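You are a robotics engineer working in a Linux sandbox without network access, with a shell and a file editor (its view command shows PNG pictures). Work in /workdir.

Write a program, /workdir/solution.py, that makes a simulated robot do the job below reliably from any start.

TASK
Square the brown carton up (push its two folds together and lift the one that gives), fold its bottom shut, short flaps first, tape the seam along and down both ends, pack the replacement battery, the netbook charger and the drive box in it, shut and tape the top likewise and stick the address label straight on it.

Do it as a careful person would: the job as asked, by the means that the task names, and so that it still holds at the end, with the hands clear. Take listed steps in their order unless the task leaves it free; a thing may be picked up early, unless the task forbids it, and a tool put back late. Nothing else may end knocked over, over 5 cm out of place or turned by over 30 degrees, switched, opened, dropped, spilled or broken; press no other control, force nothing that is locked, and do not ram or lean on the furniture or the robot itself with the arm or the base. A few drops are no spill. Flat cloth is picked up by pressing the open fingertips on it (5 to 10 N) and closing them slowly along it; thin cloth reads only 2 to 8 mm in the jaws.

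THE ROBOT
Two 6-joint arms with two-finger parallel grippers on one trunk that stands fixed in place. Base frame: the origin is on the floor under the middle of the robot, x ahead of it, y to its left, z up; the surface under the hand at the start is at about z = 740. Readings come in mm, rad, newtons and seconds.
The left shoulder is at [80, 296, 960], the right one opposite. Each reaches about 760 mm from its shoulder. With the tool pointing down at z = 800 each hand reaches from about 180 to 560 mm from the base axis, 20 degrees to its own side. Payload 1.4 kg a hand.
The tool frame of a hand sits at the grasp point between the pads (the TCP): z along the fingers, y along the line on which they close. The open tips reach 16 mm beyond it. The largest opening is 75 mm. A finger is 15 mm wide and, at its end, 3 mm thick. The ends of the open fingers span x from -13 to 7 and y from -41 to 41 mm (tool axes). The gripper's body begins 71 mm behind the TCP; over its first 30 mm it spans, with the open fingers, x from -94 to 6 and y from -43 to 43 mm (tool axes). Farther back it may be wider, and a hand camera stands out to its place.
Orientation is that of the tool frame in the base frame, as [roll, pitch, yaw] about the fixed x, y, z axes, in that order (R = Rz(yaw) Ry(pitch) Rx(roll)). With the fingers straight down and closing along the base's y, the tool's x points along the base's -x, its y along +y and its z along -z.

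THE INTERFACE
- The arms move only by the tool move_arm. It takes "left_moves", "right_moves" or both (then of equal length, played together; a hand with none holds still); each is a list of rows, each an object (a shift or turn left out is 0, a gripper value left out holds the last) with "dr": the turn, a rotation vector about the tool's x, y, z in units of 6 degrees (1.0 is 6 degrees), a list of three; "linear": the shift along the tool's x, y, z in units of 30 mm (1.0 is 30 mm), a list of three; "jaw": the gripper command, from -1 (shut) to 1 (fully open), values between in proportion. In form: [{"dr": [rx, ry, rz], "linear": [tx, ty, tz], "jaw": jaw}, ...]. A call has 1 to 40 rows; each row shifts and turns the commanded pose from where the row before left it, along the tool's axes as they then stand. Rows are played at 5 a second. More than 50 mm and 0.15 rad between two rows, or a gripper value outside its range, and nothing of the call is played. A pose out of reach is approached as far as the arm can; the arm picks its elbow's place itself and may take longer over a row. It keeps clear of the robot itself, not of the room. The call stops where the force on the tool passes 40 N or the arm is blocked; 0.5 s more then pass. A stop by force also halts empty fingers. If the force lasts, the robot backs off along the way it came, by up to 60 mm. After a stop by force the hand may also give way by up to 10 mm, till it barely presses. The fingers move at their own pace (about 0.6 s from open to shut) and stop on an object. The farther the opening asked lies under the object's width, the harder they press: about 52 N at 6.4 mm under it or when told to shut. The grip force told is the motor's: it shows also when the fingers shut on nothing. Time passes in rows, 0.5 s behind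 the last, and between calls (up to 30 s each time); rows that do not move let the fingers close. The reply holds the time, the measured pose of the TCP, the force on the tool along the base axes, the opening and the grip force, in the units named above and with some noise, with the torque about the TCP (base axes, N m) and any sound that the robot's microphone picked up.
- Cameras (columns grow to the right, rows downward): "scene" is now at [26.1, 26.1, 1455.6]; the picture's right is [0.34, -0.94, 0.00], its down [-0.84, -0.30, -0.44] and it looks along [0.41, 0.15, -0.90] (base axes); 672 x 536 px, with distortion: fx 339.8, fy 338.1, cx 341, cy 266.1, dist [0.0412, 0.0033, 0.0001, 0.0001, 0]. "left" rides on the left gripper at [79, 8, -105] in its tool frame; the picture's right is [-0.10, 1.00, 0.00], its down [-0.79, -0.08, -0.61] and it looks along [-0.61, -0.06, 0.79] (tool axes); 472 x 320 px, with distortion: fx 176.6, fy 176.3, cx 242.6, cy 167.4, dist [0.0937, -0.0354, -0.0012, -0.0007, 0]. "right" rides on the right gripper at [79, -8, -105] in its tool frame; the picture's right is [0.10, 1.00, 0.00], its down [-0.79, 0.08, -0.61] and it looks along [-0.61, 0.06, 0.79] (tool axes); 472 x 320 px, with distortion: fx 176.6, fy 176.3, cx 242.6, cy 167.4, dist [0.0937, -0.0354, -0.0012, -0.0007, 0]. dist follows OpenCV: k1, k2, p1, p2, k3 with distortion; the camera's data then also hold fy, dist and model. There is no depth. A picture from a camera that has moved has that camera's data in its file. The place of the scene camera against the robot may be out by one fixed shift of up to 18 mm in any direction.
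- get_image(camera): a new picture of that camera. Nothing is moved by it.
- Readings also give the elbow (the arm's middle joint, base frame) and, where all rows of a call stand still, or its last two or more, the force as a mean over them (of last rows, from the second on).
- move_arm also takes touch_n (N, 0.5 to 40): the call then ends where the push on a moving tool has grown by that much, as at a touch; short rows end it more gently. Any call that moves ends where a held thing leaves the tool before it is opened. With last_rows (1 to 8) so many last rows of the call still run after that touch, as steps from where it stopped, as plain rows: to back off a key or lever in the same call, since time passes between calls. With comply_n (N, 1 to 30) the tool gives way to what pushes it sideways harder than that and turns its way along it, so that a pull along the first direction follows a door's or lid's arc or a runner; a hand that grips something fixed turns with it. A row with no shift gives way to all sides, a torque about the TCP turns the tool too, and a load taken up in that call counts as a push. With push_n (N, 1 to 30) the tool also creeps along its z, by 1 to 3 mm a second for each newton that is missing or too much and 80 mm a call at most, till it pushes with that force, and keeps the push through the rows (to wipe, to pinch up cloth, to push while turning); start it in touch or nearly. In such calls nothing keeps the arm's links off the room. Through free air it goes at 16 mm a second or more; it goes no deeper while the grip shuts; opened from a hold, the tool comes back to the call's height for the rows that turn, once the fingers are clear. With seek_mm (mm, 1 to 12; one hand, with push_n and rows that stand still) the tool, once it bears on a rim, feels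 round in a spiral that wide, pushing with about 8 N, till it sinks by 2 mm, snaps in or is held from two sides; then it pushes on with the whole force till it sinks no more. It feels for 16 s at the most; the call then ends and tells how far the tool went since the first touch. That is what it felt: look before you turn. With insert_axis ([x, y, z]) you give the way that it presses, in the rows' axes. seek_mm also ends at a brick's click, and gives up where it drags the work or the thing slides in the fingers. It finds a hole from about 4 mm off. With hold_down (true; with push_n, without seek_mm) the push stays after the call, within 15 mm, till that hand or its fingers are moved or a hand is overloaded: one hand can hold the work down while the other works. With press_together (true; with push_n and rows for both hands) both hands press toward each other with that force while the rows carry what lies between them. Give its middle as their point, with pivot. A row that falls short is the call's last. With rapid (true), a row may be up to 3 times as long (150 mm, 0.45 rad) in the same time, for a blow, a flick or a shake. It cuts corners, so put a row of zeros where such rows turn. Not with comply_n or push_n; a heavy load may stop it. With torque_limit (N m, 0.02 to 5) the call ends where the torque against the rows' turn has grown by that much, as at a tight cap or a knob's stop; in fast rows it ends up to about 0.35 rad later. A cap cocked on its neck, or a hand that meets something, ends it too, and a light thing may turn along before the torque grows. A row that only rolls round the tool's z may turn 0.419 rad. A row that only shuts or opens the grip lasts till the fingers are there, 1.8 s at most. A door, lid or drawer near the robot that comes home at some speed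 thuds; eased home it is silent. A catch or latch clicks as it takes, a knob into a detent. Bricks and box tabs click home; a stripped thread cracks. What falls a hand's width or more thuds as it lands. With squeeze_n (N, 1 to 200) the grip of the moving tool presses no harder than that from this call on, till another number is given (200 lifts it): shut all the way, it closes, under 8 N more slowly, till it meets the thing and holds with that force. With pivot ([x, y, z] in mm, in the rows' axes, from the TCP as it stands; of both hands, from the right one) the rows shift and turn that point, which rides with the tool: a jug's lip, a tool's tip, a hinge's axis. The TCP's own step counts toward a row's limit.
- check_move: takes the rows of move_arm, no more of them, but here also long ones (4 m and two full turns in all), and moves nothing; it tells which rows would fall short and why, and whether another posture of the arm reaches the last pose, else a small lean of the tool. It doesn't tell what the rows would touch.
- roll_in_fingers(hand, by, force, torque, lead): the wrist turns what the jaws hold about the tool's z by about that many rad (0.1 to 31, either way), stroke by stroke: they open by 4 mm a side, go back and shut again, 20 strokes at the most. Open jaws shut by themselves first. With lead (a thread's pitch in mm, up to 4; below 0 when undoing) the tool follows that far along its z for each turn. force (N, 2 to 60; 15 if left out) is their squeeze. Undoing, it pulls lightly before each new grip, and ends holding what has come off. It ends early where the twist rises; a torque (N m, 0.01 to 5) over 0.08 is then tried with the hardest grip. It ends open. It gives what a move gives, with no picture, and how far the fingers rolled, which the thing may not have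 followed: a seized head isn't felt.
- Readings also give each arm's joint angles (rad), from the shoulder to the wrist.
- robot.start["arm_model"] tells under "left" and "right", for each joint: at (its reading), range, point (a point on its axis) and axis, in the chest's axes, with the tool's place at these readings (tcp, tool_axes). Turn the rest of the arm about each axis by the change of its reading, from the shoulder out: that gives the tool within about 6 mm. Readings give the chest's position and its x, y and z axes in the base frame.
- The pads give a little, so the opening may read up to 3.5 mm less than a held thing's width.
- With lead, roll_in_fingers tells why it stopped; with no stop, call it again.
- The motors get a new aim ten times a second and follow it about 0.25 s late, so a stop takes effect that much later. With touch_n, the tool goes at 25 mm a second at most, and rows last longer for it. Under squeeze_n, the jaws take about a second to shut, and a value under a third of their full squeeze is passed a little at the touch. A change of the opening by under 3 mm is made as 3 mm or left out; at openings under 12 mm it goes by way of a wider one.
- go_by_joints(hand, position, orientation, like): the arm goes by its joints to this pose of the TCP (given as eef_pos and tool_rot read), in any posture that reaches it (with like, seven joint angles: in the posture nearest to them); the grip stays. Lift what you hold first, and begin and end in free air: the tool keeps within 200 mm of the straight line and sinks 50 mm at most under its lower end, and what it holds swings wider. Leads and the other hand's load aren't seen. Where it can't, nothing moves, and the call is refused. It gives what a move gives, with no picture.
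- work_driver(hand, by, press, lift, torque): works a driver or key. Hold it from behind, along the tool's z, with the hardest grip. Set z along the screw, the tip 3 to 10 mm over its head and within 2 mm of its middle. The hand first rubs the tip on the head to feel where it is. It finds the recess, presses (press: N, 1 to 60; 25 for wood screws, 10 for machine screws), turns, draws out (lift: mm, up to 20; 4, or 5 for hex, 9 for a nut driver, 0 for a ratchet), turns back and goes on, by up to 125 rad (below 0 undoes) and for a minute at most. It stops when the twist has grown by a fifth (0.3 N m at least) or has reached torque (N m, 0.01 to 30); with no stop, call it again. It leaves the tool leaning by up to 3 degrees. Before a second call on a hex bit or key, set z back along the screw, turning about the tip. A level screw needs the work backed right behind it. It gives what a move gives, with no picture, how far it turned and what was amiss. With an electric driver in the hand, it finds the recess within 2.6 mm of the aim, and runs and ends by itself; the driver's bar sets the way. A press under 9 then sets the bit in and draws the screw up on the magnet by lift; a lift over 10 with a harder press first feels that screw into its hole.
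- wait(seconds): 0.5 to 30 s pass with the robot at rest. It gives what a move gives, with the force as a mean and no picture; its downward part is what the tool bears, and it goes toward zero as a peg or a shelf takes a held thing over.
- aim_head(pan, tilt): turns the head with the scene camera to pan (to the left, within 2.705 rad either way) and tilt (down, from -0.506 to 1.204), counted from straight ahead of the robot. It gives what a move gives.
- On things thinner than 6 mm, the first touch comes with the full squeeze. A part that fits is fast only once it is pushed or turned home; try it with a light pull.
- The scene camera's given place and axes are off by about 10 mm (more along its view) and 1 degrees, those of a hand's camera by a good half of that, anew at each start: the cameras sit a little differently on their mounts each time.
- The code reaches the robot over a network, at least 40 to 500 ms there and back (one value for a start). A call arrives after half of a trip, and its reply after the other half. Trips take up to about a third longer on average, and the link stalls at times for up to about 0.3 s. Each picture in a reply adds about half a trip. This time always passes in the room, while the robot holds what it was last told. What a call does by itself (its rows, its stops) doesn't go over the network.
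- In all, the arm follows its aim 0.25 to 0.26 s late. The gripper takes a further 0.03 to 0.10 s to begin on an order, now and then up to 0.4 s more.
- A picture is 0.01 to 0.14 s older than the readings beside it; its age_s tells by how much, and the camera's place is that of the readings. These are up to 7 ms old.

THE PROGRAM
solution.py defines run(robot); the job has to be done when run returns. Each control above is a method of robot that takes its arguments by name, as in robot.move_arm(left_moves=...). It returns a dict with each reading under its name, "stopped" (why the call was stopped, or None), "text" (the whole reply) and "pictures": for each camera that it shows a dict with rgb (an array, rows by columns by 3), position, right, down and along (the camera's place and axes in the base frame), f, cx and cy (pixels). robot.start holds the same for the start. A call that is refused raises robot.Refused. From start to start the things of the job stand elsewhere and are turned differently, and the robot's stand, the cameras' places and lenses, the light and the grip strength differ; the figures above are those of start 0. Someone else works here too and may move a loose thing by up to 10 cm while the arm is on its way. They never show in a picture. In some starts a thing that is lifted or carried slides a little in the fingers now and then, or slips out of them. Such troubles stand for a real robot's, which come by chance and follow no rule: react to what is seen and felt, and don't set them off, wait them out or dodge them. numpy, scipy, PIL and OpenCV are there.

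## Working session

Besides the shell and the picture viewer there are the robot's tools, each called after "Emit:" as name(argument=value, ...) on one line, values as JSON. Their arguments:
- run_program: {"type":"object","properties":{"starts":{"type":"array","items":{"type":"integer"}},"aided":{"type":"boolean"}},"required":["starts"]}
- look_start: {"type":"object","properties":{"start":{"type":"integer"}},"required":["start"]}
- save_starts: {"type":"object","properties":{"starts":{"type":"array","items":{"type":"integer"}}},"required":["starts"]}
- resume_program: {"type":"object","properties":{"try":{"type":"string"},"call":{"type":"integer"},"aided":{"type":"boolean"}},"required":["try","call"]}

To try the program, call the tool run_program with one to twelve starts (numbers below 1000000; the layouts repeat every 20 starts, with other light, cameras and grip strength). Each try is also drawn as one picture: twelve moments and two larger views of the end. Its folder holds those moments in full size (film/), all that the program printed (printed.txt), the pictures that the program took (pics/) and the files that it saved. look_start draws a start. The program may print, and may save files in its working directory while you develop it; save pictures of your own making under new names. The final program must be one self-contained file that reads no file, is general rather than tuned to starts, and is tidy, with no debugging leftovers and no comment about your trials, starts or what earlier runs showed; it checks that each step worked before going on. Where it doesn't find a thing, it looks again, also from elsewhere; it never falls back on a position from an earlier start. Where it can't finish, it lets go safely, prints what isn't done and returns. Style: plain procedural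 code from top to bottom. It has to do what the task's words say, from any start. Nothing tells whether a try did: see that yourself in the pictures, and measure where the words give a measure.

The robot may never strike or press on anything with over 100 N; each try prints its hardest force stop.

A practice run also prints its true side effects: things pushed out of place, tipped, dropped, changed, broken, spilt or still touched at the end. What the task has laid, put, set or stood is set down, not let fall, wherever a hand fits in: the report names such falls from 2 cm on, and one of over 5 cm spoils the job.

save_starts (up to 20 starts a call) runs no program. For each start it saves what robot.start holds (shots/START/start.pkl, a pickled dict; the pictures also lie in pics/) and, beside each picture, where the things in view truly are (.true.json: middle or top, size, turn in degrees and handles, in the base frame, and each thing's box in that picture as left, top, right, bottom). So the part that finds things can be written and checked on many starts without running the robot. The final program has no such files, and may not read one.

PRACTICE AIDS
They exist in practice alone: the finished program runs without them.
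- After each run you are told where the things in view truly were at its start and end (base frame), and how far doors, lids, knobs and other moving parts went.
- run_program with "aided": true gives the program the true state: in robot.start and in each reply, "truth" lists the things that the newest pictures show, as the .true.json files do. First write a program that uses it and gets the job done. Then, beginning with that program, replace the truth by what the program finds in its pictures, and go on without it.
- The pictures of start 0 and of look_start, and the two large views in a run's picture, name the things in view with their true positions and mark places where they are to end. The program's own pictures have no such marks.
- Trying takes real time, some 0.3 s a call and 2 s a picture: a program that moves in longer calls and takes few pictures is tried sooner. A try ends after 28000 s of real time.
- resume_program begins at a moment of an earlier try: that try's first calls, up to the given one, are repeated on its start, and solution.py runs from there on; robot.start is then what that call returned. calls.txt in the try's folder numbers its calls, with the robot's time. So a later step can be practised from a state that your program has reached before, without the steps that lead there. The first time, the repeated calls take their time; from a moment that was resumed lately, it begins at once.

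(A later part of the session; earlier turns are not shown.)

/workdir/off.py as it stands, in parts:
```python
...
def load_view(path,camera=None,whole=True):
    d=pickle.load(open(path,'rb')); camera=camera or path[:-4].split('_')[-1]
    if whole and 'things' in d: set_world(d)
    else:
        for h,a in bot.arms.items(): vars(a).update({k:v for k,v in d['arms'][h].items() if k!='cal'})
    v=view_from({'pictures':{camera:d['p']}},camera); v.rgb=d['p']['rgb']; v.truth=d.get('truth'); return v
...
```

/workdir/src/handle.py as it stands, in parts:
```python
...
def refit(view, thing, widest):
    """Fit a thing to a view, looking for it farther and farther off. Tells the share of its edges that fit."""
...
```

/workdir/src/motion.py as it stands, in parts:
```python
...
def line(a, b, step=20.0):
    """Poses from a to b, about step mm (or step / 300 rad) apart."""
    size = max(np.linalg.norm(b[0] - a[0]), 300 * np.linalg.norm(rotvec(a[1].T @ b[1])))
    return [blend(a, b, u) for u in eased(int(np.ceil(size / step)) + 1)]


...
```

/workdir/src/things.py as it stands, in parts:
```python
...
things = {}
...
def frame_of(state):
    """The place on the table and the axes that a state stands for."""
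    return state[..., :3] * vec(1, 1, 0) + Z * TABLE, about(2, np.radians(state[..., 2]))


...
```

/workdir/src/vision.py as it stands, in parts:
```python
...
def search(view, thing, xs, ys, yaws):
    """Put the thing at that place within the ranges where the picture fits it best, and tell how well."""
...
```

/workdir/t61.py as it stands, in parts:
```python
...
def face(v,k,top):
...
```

```bash
cd /workdir && grep -h "^805\|^804" runs/095_start54/leads.txt; grep -h "^84[234]\|^86[789]" runs/095_start55/leads.txt; grep -h "^86[67]" runs/095_start56/leads.txt;  grep -h "^188" runs/095_start59/leads.txt; grep -h "^685" runs/095_start62/leads.txt; grep -h "was blocked (" runs/09*/log.txt | cut -c1-130; grep -B12 -A3 "867\] STOP" runs/095_start56/log.txt | cut -c1-150; grep -B4 -A4 "188\] STOP" runs/095_start59/log.txt | cut -c1-150;  grep -B4 -A4 "685\] STOP" runs/095_start62/log.txt | cut -c1-150; grep -A22 "===== 4" runs/095_start57/log.txt | tail -12 | cut -c1-150; grep -B12 -A3 "short flap did not" runs/095_start57/log.txt | cut -c1-150; ls runs/095_start55/film | head -30
```

```text
805 l dr 5.1 dp 38 [-14. -29.  20.] [ 2.8 -2.4  1.6  0.9 -4.8  0.8] F [ 0.  1. -0.] STOP
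805 r dr 14.0 dp 72 [19. 39. 57.] [ 0.6 -2.2 -1.9 -8.1 -4.2 -2. ] F [-0. -1.  1.] STOP
842 r dr 14.8 dp 70 [10. 53. 45.] [ 2.   0.9 -3.4 -9.  -5.9 -2.3] F [ -8. -14.   3.] 
844 l dr 6.0 dp 35 [-27. -20. -12.] [ 3.1  0.9  2.2  1.6 -0.9  0.6] F [1. 4. 1.] STOP
844 r dr 18.1 dp 95 [13. 59. 73.] [  2.2  -1.7  -3.7 -10.2  -6.5  -1. ] F [-0. -1.  0.] STOP
869 l dr 3.0 dp 21 [-15. -14.   1.] [ 2.1 -0.7  1.2  1.2 -0.9  0.3] F [ 1.  4. -0.] STOP
869 r dr 13.1 dp 70 [16. 40. 56.] [ 0.9 -1.8 -2.6 -7.4 -4.4 -0.5] F [-1. -2.  1.] STOP
867 l dr 4.3 dp 27 [-12. -20.  15.] [ 2.2 -1.3  0.3  0.9 -3.2 -0.1] F [ 2.  1. -0.] STOP
867 r dr 14.4 dp 74 [24. 39. 58.] [ 0.7 -2.3 -2.3 -8.  -4.1 -1.9] F [-0. -2.  1.] STOP
188 l dr 26.8 dp 144 [  24. -100.  101.] [  4.7  -3.8  -5.2 -17.1 -11.9   6.5] F [-0.  1. -0.] STOP
188 r dr 24.3 dp 105 [-28.  94.  37.] [  5.1  -0.2   1.4   9.9 -20.7   5.9] F [-0. -1.  0.] STOP
685 l dr 2.4 dp 17 [ -6.   4. -16.] [-0.4  2.1  0.5 -0.6 -1.   0.5] F [0. 0. 1.] STOP
  [790] STOP stopped in row 3 (right hand): the arm was blocked (hand on something outside); the commanded pose is now the measure
  [106] STOP stopped in row 3 (right hand): the arm was blocked (hand on something outside); the commanded pose is now the measure
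  [157] STOP stopped in row 8 (left hand): the arm was blocked (hand on something outside); the commanded pose is now the measured
  [183] STOP stopped in row 5 (left hand): the arm was blocked (hand on something outside); the commanded pose is now the measured
  [185] STOP stopped in row 8 (left hand): the arm was blocked (hand on something outside); the commanded pose is now the measured
  [918] STOP stopped in row 1 (left hand): the arm was blocked (hand on something outside); the commanded pose is now the measured
  [844] STOP stopped in row 4 (right hand): the arm was blocked (hand on something outside); the commanded pose is now the measure
  [869] STOP stopped in row 4 (right hand): the arm was blocked (hand on something outside); the commanded pose is now the measure
  [867] STOP stopped in row 4 (right hand): the arm was blocked (hand on something outside); the commanded pose is now the measure
  [188] STOP stopped in row 8 (left hand): the arm was blocked (hand on something outside); the commanded pose is now the measured
  [685] STOP stopped in row 7 (left hand): the arm was blocked (forearm on something outside); the commanded pose is now the measu
===== 12 fold the top's long flaps t 1672.4
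drag [402.3  60.3 257.8] [440.  60. 340.] left -1.0 -1.0 -10.0 0.0 122 11
#823 dragged c [441.  56. 788.] 161.0 n [  0   0 100] ltf:87 lw:87 rtf:82
    l p [415.9  -7.1 882.7] err [ 0.  -0.9 -1.3] [-0.1  0.3  0. ] felt [0. 0. 0.] F [-11.   7.   0.] w 2.9
tools 26 [ 4. -6. -7.] [-1. -8.  6.] [ 0.  7. -7.] [ 9. -4. -4.]
#844 lg15 c [438.  46. 787.] 162.0 n [  0   0 100] ftf:28 ltf:88 lw:87 rtf:82
     [ 1.6  5.8 -1.7] [5. 6. 8.] [-2.8 -4.8  0.3] [-3. -5. -1.]
#848 lg34 c [438.  45. 787.] 161.0 n [  0   0 100] ftf:40 ltf:88 lw:87 rtf:82
     [ 1.6  4.3 -4.5] [4. 4. 7.] [-0.9 -3.1 -0.1] [-5. -5.  0.]
#851 lg55 c [438.  45. 787.] 161.0 n [  0   0 100] ftf:61 ltf:88 lw:87 rtf:86
     [ 0.1  1.6 -4.9] [4. 6. 5.] [-0.7 -2.3 -0.1] [-4. -5.  1.]
#859 off c [438.  45. 787.] 161.0 n [  0   0 100] ftf:51 ltf:88 lw:87 rtf:85
  [867] STOP stopped in row 4 (right hand): the arm was blocked (hand on something outside); the commanded pose is now the measured one
#869 off c [441.  52. 787.] 163.0 n [  0   0 100] ftf:51 ltf:88 lw:87 rtf:84
Trouble: a long flap did not go down
tools 26 [ 4. -6. -7.] [-1. -8.  6.] [ 0.  7. -7.] [ 9. -4. -4.]
   at 4.811676547180468 9.408131677252072
#183 lift 4 h 6.1 10.9 c [ 388. -190.  746.] -81.0 n [100   1   0] 
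#185 lift 1 h 4.6 10.8 c [ 388. -190.  747.] -81.0 n [100   1   0] 
#187 lift 1 h 4.3 23.3 c [ 388. -190.  754.] -81.0 n [100   1   0] lw:7
  [188] STOP stopped in row 8 (left hand): the arm was blocked (hand on something outside); the commanded pose is now the measured one
#189 lift 0 h 7.7 37.2 c [ 387. -190.  757.] -81.0 n [100  -1   0] lw:6
#191 th15 c [ 382. -188.  760.] -90.0 n [100  -1   0] lw:12
    r p [ 380.7 -345.2  799. ] err [ 1.4 -0.8 -4.1] [-0.  0.  0.] felt [-0.2 14.   0.8] F [  1. -17.   0.] w 51.2
    l p [375.4   0.4 760. ] err [-0.9  1.3 -1.3] [ 1.  -0.   0.2] felt [  0.  -14.7   0.4] F [ 2. 15. -0.] w 0.0
    l p [416.8 -23.2 776.2] err [ 0.  -0.7  2. ] [-0.  -0.1 -0. ] felt [ 0.2 -0.5 -0.7] F [-3.  1. -2.] w 45.8
     near b10/p6:3 b9/p7:3 b10/p7:3 b8/p7:6
   s0 l p [379.5  -9.  799.7] err [ 0.1 -1.5 -0.2] [ 0.  -0.1 -0.3] felt [0. 0. 0.] F [-1.  1. -4.] w 0.0
  [685] the left forearm leant on something, up to 10 N: 
  [685] STOP stopped in row 7 (left hand): the arm was blocked (forearm on something outside); the commanded pose is now the measured one
   s1 l p [382.6  -9.1 776. ] err [0. 0. 0.] [0. 0. 0.] felt [ 0. -0. -0.] F [0. 0. 1.] w 0.0
   s2 l p [417.1 -22.2 772.8] err [ 6.5 -2.1 -0.8] [-0.7 -1.2  0.3] felt [0.7 0.8 1.7] F [ 5. -4. -4.] w 0.0
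#690 out c [406.   1. 787.] -109.0 n [  0   0 100] ftf:-3 lw:87
   true in carton [-7.9 55.4 16. ] -177.18833142393393 0
    r p [ 419.3 -143.6  946.8] err [ 1.9  2.  -0.1] [ 0.3 -0.2  0.2] felt [-0.1 -0.4  0.3] F [ 0. -1.  5.] w 2.6
#258 bent c [386. -36. 856.] -68.0 n [   0    0 -100] bbf:-3 lbf:24 lw:87 rbf:52
    r p [ 403.7 -108.9  929.9] err [ 0.5 -2.1  2.1] [-0.6 -0.4  0.3] felt [-0.7  0.3 -3.3] F [-3. -9.  2.] w 2.6
#262 broken c [383. -28. 856.] -67.0 n [   0    0 -100] bbf:-3 lbf:24 lw:87 rbf:25
tools 14 [ 5.  0. -9.] [-9.  0. -5.] [-5. -0. -9.] [ 9.  0. -5.]
state [380.2 -26.9 -67.4 161.   23.6  21.6   0.5  -7.8   3.8]
#274 swept c [383. -27. 856.] -67.0 n [   0    0 -100] bbf:-3 lbf:24 lw:87 rbf:25
    l p [338.5  70.7 975.3] err [-1.5  1.3 10.4] [-1.1 -0.6  0.8] felt [ 1.4 -1.8 -5.1] F [-5.  3. -2.] w 40.0
    r p [ 420.9 -124.8  961.7] err [ 0.6 -1.7 -3.2] [-0.4  0.  -0.6] felt [-0.1 -0.1  1.1] F [9. 0. 1.] w 39.7
#276 sh30 c [382. -26. 856.] -66.0 n [   0    0 -100] bbf:-3 lbf:33 lw:87 rbf:33
     [24.7 30. ] [ 2.1 -3.4 -6.8] [ 0. -2.  9.] [-1.   1.   0.6] [ 0. -3. -2.]
#279 sh50 c [382. -25. 856.] -66.0 n [   0    0 -100] bbf:-3 lbf:53 lw:88 rbf:51
    r p [ 420.9 -124.8  961.7] err [ 0.6 -1.7 -3.2] [-0.4  0.  -0.6] felt [-0.1 -0.1  1.1] F [9. 0. 1.] w 39.7
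#276 sh30 c [382. -26. 856.] -66.0 n [   0    0 -100] bbf:-3 lbf:33 lw:87 rbf:33
     [24.7 30. ] [ 2.1 -3.4 -6.8] [ 0. -2.  9.] [-1.   1.   0.6] [ 0. -3. -2.]
#279 sh50 c [382. -25. 856.] -66.0 n [   0    0 -100] bbf:-3 lbf:53 lw:88 rbf:51
     [46.8 50. ] [ 2.1 -4.2 -8.3] [ 1. -5.  6.] [-1.9  1.6 -1.4] [-1. -2. -1.]
#289 sh140 c [382. -24. 856.] -66.0 n [   0    0 -100] bbf:-3 lw:88
     [120.3 140. ] [ 0.2  1.9 -9.6] [-10.   8.  -2.] [ 1.4 -3.  -1.4] [-3. -1. -2.]
#291 sh148 c [382. -24. 856.] -66.0 n [   0    0 -100] bbf:-3 lw:88
     [120.3 147.3] [ 0.2  2.  -9.5] [-10.   8.  -2.] [ 1.7 -3.2 -2.4] [-3.  3.  2.]
#293 sh148 c [382. -25. 856.] -67.0 n [   0    0 -100] bbf:-3 lw:89
     [120.3 147.7] [ 0.2  2.1 -9.4] [-10.   8.  -2.] [ 2.  -3.4 -3.2] [-3.  2.  2.]
#297 off c [385. -32. 856.] -67.0 n [   0    0 -100] bbf:-3 lw:88
Trouble: a short flap did not go down
   fit leaflet scene 0.61 [765.7  65.3 -87.9]
   fit drive box scene 0.65 [589.8 115.2 108. ]
tools 14 [ 5.  0. -9.] [-9.  0. -5.] [-5. -0. -9.] [ 9.  0. -5.]
00_0s.png
01_897s.png
02_1377s.png
03_1807s.png
04_1896s.png
05_1961s.png
06_2074s.png
07_2125s.png
08_2310s.png
09_2375s.png
10_2586s.png
11_2589s.png
```

```bash
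cd /workdir && export OMP_NUM_THREADS=1 OPENBLAS_NUM_THREADS=1 && cat t61.py; ls runs/095_start52 | grep -E "v(5[3-9]|6[0-9])[0-9]_scene.pkl" | tr '\n' ' '; for s in 52 54 55 56 57 59 62 73; do echo $s $(grep -E "checkpoint (8|14|16) " runs/095_start$s/log.txt | awk '{print $NF}') $(ls runs/095_start$s | grep scene.pkl | tail -1); done
```

```text
exec(open('off.py').read())
def face(v,k,top):
    o,F=frame_of(things['carton'].state)
    if k==0:
        xs,ys=np.meshgrid(np.arange(-125,125,.5),np.arange(80,-80,-.5)); P=o+np.dstack([xs,ys,xs*0+top])@F.T
    else:
        ys,zs=np.meshgrid(np.arange(-80,80,.5),np.arange(top+15,top-145,-.5)); P=o+np.dstack([ys*0+113*k,ys*k,zs])@F.T
    im=sample(v.rgb[:,:,::-1].copy(),project(v,camera_pose(v),P)); im=cv2.convertScaleAbs(im,alpha=150/np.median(im[100:220,40:120].max(-1)))
    if k:
        for z in range(0,130,10): cv2.line(im,(0,(15+z)*2),(20 if z%50==0 else 10,(15+z)*2),(255,255,255))
    return im
if __name__=='__main__':
  rows=[]
  for f in sys.argv[1:]:
    v=load_view(f); t=things['carton']; top=164 if max(p[0][2] for p in t.model)>120 else 97
    refit(v,t,35); k=1 if frame_of(t.state)[1][0,0]<0 else -1
    rows.append(np.hstack([face(v,0,top),face(v,k,top)]))
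  cv2.imwrite('tmp/m.png',np.vstack([np.hstack(rows[i:i+2]) for i in range(0,len(rows),2)]))
v558_scene.pkl v582_scene.pkl v593_scene.pkl v658_scene.pkl v661_scene.pkl v666_scene.pkl v677_scene.pkl v688_scene.pkl 52 659 1113 1216 v963_scene.pkl
54 486 943 1035 v987_scene.pkl
55 488 1007 1106 v942_scene.pkl
56 530 1010 1104 v944_scene.pkl
57 559 987 1084 v989_scene.pkl
59 554 1019 1127 v957_scene.pkl
62 489 1008 1139 v948_scene.pkl
73 509 968 1061 v993_scene.pkl
```

```bash
cd /workdir && export OMP_NUM_THREADS=1 OPENBLAS_NUM_THREADS=1 && sed -i "s/    v=load_view(f); t=things\['carton'\]; top=/    v=load_view(f); t=things['carton']\n    if callable(t.model): t=new_thing('carton',*t.state[:3],model=taped(t.state[3]))\n    top=/" t61.py && python t61.py runs/095_start52/v558_scene.pkl runs/095_start52/v658_scene.pkl $(for s in 52 54 55 56 57 59 62 73; do ls runs/095_start$s/v*_scene.pkl | sort -V | tail -1; done) | tail -3
```

```text
   fit carton scene 0.69 [431.4  51.3 160.3]
   fit carton scene 0.67 [438.8  22.7 154.4]
   fit carton scene 0.62 0.63 [431.7  36.3 153.1]
```

View /workdir/tmp/m.png

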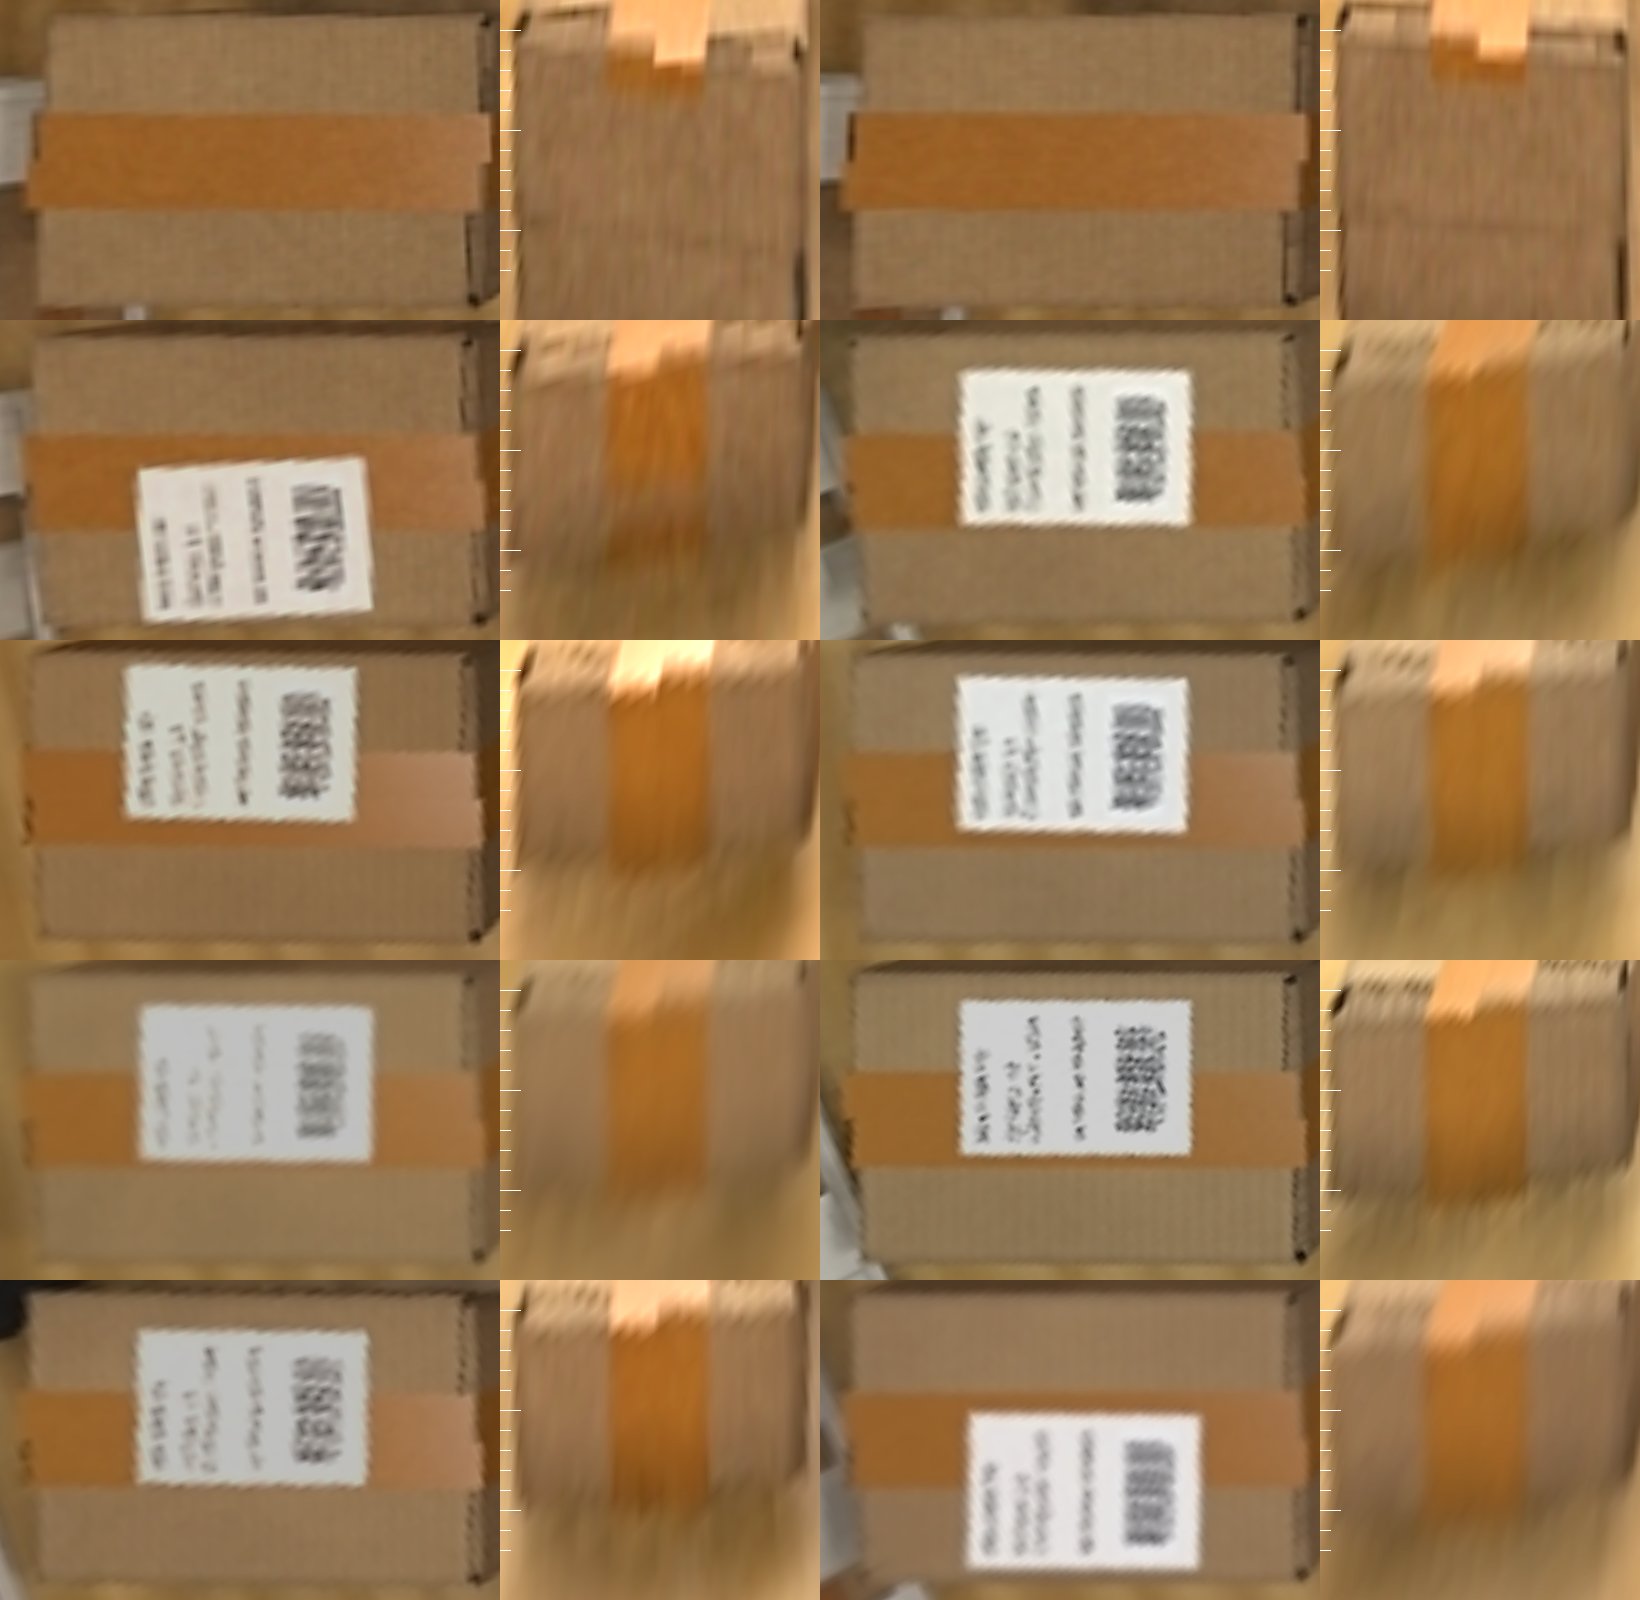

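```bash
cd /workdir && export OMP_NUM_THREADS=1 OPENBLAS_NUM_THREADS=1 && cat > t78.py <<'E'
exec(open('t61.py').read().split("if __name__")[0])
import re,glob
tiles=[]
for d in sys.argv[1:]:
    log=open(d+'/log.txt').read(); m=re.search(r'checkpoint 8 call (\d+)',log)
    if not m: continue
    n=int(m[1]); f=max((f for f in glob.glob(d+'/v*_scene.pkl') if int(re.search(r'v(\d+)_',f)[1])<=n),key=lambda f:int(re.search(r'v(\d+)_',f)[1]))
    v=load_view(f); t=things['carton']; refit(v,t,35); k=1 if frame_of(t.state)[1][0,0]<0 else -1
    im=face(v,k,164)[:200,40:280].copy(); r=re.findall(r'rips \[(.*?)\]',log[:m.start()])[-1]
    cv2.putText(im,d[5:].replace('start','')+' '+r.replace('.','').replace('  ',' '),(5,192),0,.55,(255,255,255),1)
    for z in range(0,90,10): cv2.line(im,(0,(15+z)*2),(20 if z%50==0 else 10,(15+z)*2),(255,255,255))
    tiles.append(im)
while len(tiles)%6: tiles.append(tiles[0]*0)
cv2.imwrite('tmp/m.png',np.vstack([np.hstack(tiles[i:i+6]) for i in range(0,len(tiles),6)]))
E
python t78.py runs/090_* runs/095_* >/dev/null; for s in 52 56 68 54; do echo == $s; grep -B22 -m1 "(160, -35)" runs/095_start$s/log.txt | grep -A14 "(129, -14)" | grep -v "(12[67]\|(135" | tr '\n' ' ' | tr -s ' '; grep -B40 -m1 "(160, -35)" runs/095_start$s/log.txt | grep -A1 " l p " | cut -c1-150; done
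```

```text
== 52
 (129, -14) [ 0. -2. 1.] [ 0. 0. -0.] (125, -17) [ 1. -2. 2.] [-1. 1. 0.] [533] heard: rip (125, -19) [-2. 2. 1.] [-6. -1. -1.] (125, -32) [-1. 3. -6.] [-4. 2. 0.] (125, -44) [-0. 1. -2.] [-5. 0. -1.] (160, -35) [-2. -1. -1.] [1. 3. 2.]     l p [500.1 118.8 922.2] err [ 3.  -1.8  3.2] [-0.5 -0.7 -0. ] felt [ -2.9   0.3 -12.6] F [ 1. -0. 10.] w 0.0
20.00000000000001 [-83.2 -59.5 179. ]
== 56
 (129, -14) [ 0. -2. 1.] [-0. 0. -0.] (125, -17) [ 0. 2. -2.] [-1. -0. -0.] [505] heard: rip (125, -19) [-3. 4. -0.] [-6. -1. -1.] (125, -32) [-1. 1. -3.] [-5. -0. -1.] [507] heard: rip (125, -44) [-1. 1. -2.] [-5. -0. -1.] (160, -35) [ 1. -1. -1.] [0. 1. 1.]     l p [536.3  90.5 920.8] err [ 0.8 -4.1  6.5] [-1.1 -0.   0. ] felt [ -2.6   1.3 -13. ] F [ 0. -1. 11.] w 0.0
50.00000000000001 [-75.8 -64.6 174.3]
== 68
 (129, -14) [ 0. -3. 2.] [-0. 0. -1.] (125, -17) [ 4. -1. 1.] [-2. -1. -1.] [510] heard: rip (125, -19) [-0. -0. 1.] [-6. -1. -2.] (125, -32) [-0. 3. -3.] [-6. -1. -2.] [512] heard: rip (125, -44) [ 0. 1. -2.] [-6. -1. -2.] (160, -35) [-1. -1. -0.] [0. 1. 1.]     l p [534.8  89.1 919.5] err [ 2.8 -3.8  5.3] [-1.7 -0.6  0. ] felt [ -3.3   2.3 -13. ] F [ 8. -2. 14.] w 0.0
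50.00000000000001 [-75.4 -64.6 174.3]
== 54
 (129, -14) [-0. -1. 3.] [-0. 0. -0.] (125, -17) [1. 0. 0.] [-1. -0. -1.] [462] heard: rip (125, -19) [ 2. -0. 1.] [-6. -1. -1.] [463] heard: rip (125, -32) [ 1. 1. -4.] [-5. 1. -1.] [464] heard: rip (125, -44) [ 1. 1. -1.] [-5. 0. -1.] (160, -35) [-2. -0. -3.] [0. 2. 1.]     l p [524.6 138.1 919.9] err [ 2.4 -2.1  2.8] [-0.6 -0.6 -0.2] felt [ -2.8   0.8 -12.5] F [-2. -1.  9.] w 0.0
34.999999999999986 [-79.8 -61.9 177.1]
```

View /workdir/tmp/m.png

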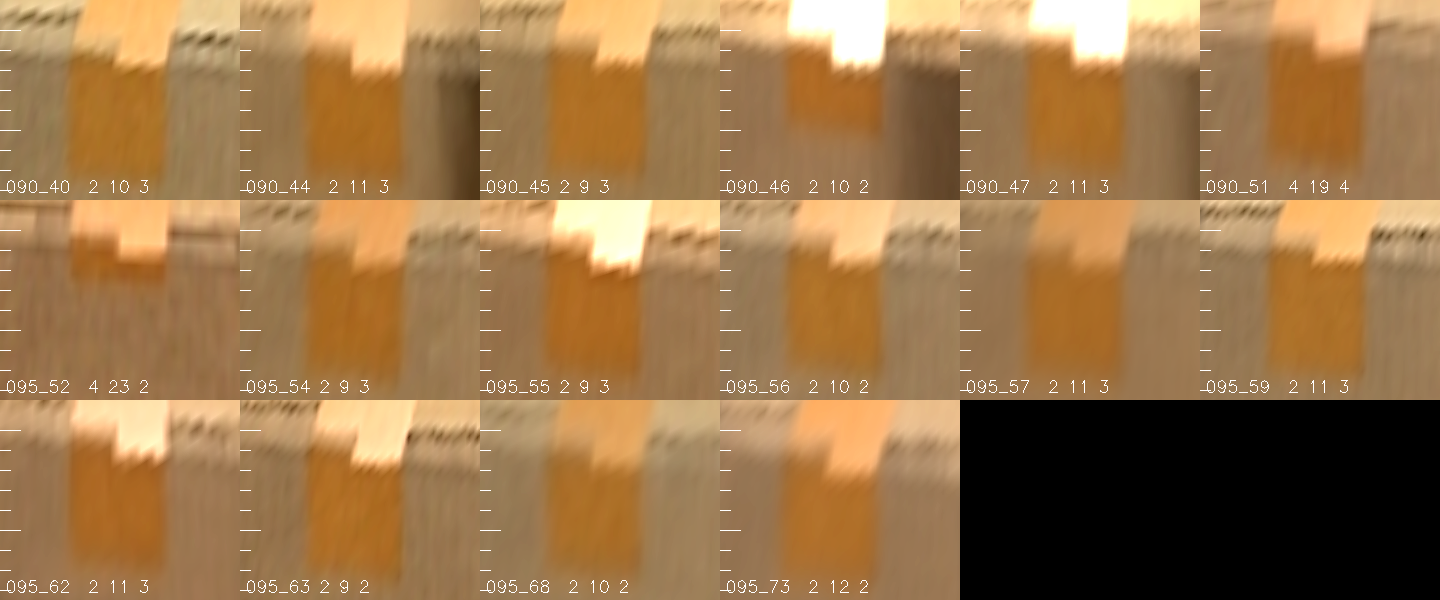

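```bash
cd /workdir && sed -n '/===== 10/,/===== 11/p' runs/095_start68/log.txt | cut -c1-170; grep -h "true in carton" runs/090_*/log.txt runs/095_*/log.txt | awk '{printf "%s\n",$0}' | sed 's/true in carton//' | tr -d '[]' | awk '{printf "(%d %d %d) ", $1,$2,$3; if(NR%9==0) print ""}'
```

```text
===== 10 pack it t 1304.0
   fit leaflet scene 0.64 [721.2 173.4 -89.3]
   fit charger scene 0.45 [573.8 257.8  86.3]
   fit charger scene 0.45 0.45 0.45 [575.5 257.8  88.7]
pack battery [-0. 32.] left [np.float64(7.0), np.float64(-59.0), np.float64(7.0), np.float64(-454.0)]
   fit battery left 0.05 0.64 [392.1 312.8   3.6]
pack battery [-0. 32.] left [np.float64(7.0), np.float64(-59.0), np.float64(7.0), np.float64(-405.0)]
   fit battery left 0.56 0.76 [357.1 308.6   3.9]
pack battery [-0. 32.] left [np.float64(7.0), np.float64(-59.0), np.float64(7.0), np.float64(-376.0)]
   at l p [344.7 306.5 761.3] err [-1.1 -0.7  0.1] [-0.1  0.3 -0. ] felt [0.1 0.1 0. ] F [-0.  0.  3.] w 64.6
take battery left 45.8
   in hand battery ('left',) [0.6] [ 0.2 -0.1  2.4  0.1 -4.6 -0.3]
    l p [418.   59.4 777. ] err [ 2.1 -0.4  3.3] [-0.2 -0.9  0. ] felt [-0.3 -0.5 -1.2] F [-2. -0.  4.] w 45.8
     near b19/p2:1 b10/p6:2 b9/p7:2 b10/p7:4
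   s0 l p [377.2  70.9 798.9] err [ 0.9 -1.  -0.2] [-0.2 -0.1 -0.4] felt [0. 0. 0.] F [ 1. -0. -3.] w 0.0
   s1 l p [375.3  71.2 782.6] err [-1.  -0.7 13.5] [-0.1 -0.1  0.2] felt [ 0.6 -3.3 -7.5] F [-2.  3. 13.] w 0.0
   s2 l p [422.2  58.9 783.8] err [12.8 -2.9 10.8] [-1.3 -3.   0.3] felt [ 1.3 -1.6 -3.2] F [ 5. -3. -0.] w 0.0
#659 out c [388.  74. 787.] 73.0 n [  0   0 100] lw:87
   true in carton [ 23.6 -14.4  16. ] -154.87415491787954 0
pack charger [-58. -13.] left [np.float64(9.0), np.float64(9.0), np.float64(9.0), np.float64(-367.0)]
   at l p [571.7 262.7 766.8] err [ 2.1 -0.2  2. ] [-0.1 -0.3 -0.1] felt [ 0.2 -0.1 -0.6] F [0. 1. 1.] w 59.2
take charger left 39.7
   in hand charger ('left',) [0.9] [-0.8  0.3  1.3  0.1 -1.1  0. ]
    l p [401.  133.4 788.8] err [ 3.3 -1.4 15.1] [-0.2 -0.5 -0.2] felt [ 1.9  1.1 -7.7] F [-2.  1.  7.] w 39.7
     near b14/p0:6 b4/p4:8 b15/p0:9 b19/p2:10
    l p [398.4 137.9 788.7] err [ 3.3 -1.9 15.1] [-0.3 -0.7 -0.4] felt [ 1.7  1.3 -7.7] F [-2. -1.  6.] w 39.7
     near b14/p0:3 b4/p4:4 b15/p0:6 b4/p5:6
    l p [396.8 142.6 788.6] err [ 4.3 -2.2 15. ] [-0.3 -0.7 -0.4] felt [ 1.8  1.3 -7.8] F [-2.  0.  6.] w 39.7
     near b14/p0:-1 b4/p4:1 b15/p0:1 b4/p5:3
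  [693] left hand out of reach, approached as far as the arm can: row 1 (row 1: the arm can't take that pose from this posture; short by 0.0 mm and 0.052 rad)
#699 out c [384.  86. 787.] 73.0 n [  0   0 100] lw:87
   true in carton [-61.5   9.1  21. ] -321.6581391716675 0
pack drive box [ 50. -18.] left [np.float64(6.0), np.float64(-97.0), np.float64(-17.0), np.float64(-385.0)]
move drive box 11 left [266. 382. 200.] [317. 358. 230.] 15.0 ()
   fit drive box left 0.45 0.45 0.45 [265.8 382.6 200.2]
   at l p [267.6 384.6 763.2] err [-0.1  1.3  1.8] [ 0.1 -0.  -0.3] felt [-0.3 -0.4 -1.4] F [ 0. -0.  2.] w 74.9
take drive box left 55.4
   in hand drive box ('left',) [0.9] [ 1.9  0.3  0.7 -0.1 -1.2 -0. ]
   fit drive box left 0.55 0.55 0.55 [317.7 360.8 230.9]
#722  drive box true [317.0, 356.0, 751.0] 50.0 0 mine [317.7 360.8 230.9]
pack drive box [ 50. -18.] left [np.float64(6.0), np.float64(-97.0), np.float64(6.0), np.float64(-342.0)]
   at l p [318.6 356.8 762.5] err [ 0.1 -0.2  0.8] [ 0.3 -0.2  0. ] felt [ 0.3 -0.  -1.3] F [-3. -1.  2.] w 74.9
take drive box left 55.0
   in hand drive box ('left',) [0.7] [-4.1  0.1 -1.1  0.1  0.3 -0.2]
    l p [366.2  44.  793.1] err [ 3.6 -2.1 14.7] [-0.6 -0.9 -0.1] felt [-0.4 -1.6 -6.7] F [-2.  2.  6.] w 55.0
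     near b14/p2:5 b15/p2:9 b10/p4:11 b19/p0:12
    l p [361.9  39.7 793. ] err [ 4.3 -3.9 14.6] [-0.9 -1.2  0. ] felt [-0.5 -1.3 -6.4] F [ 3. -1.  4.] w 55.0
     near b14/p2:0 b15/p2:4 b10/p4:8 b9/p4:12
    l p [355.1  39.  793. ] err [ 2.6 -2.  14.6] [-0.6 -0.8 -0.2] felt [-0.3 -1.7 -6.8] F [1. 0. 4.] w 55.0
     near b14/p2:-1 b15/p2:1 b10/p4:3 b9/p4:7
#760 out c [377.  82. 787.] 68.0 n [  0   0 100] lw:87
   true in carton [ 62.9 -46.9  32. ] -354.3079594680943 20
#761 done c [377.  82. 787.] 68.0 n [  0   0 100] lw:87
== checkpoint 11 call 761
===== 11 fold the top's short flaps t 1613.1
(-1 59 16) (-59 -11 21) (47 -16 18) (-42 54 16) (-73 -27 21) (40 -17 18) (1 48 16) (-47 -23 21) (54 -24 18) 
(-3 67 16) (-60 -2 21) (44 -7 18) (-7 59 16) (-60 -11 21) (44 -14 18) (3 63 16) (-54 -6 21) (53 -8 18) 
(-13 66 16) (-63 -4 21) (40 -10 18) (-2 65 16) (-63 -8 21) (45 -11 18) (1 59 16) (-54 -11 21) (54 -19 18) 
(0 63 16) (-56 -8 21) (54 -10 18) (0 58 16) (-55 -11 21) (51 -19 18) (0 66 16) (-64 -21 21) (48 -13 18) 
(-7 55 16) (-60 -10 21) (44 -19 18) (0 56 16) (-54 -13 21) (49 -18 18) (23 -14 16) (-61 9 21) (62 -46 32) 
(3 71 16) (-56 -14 21) (52 -14 18) 
```

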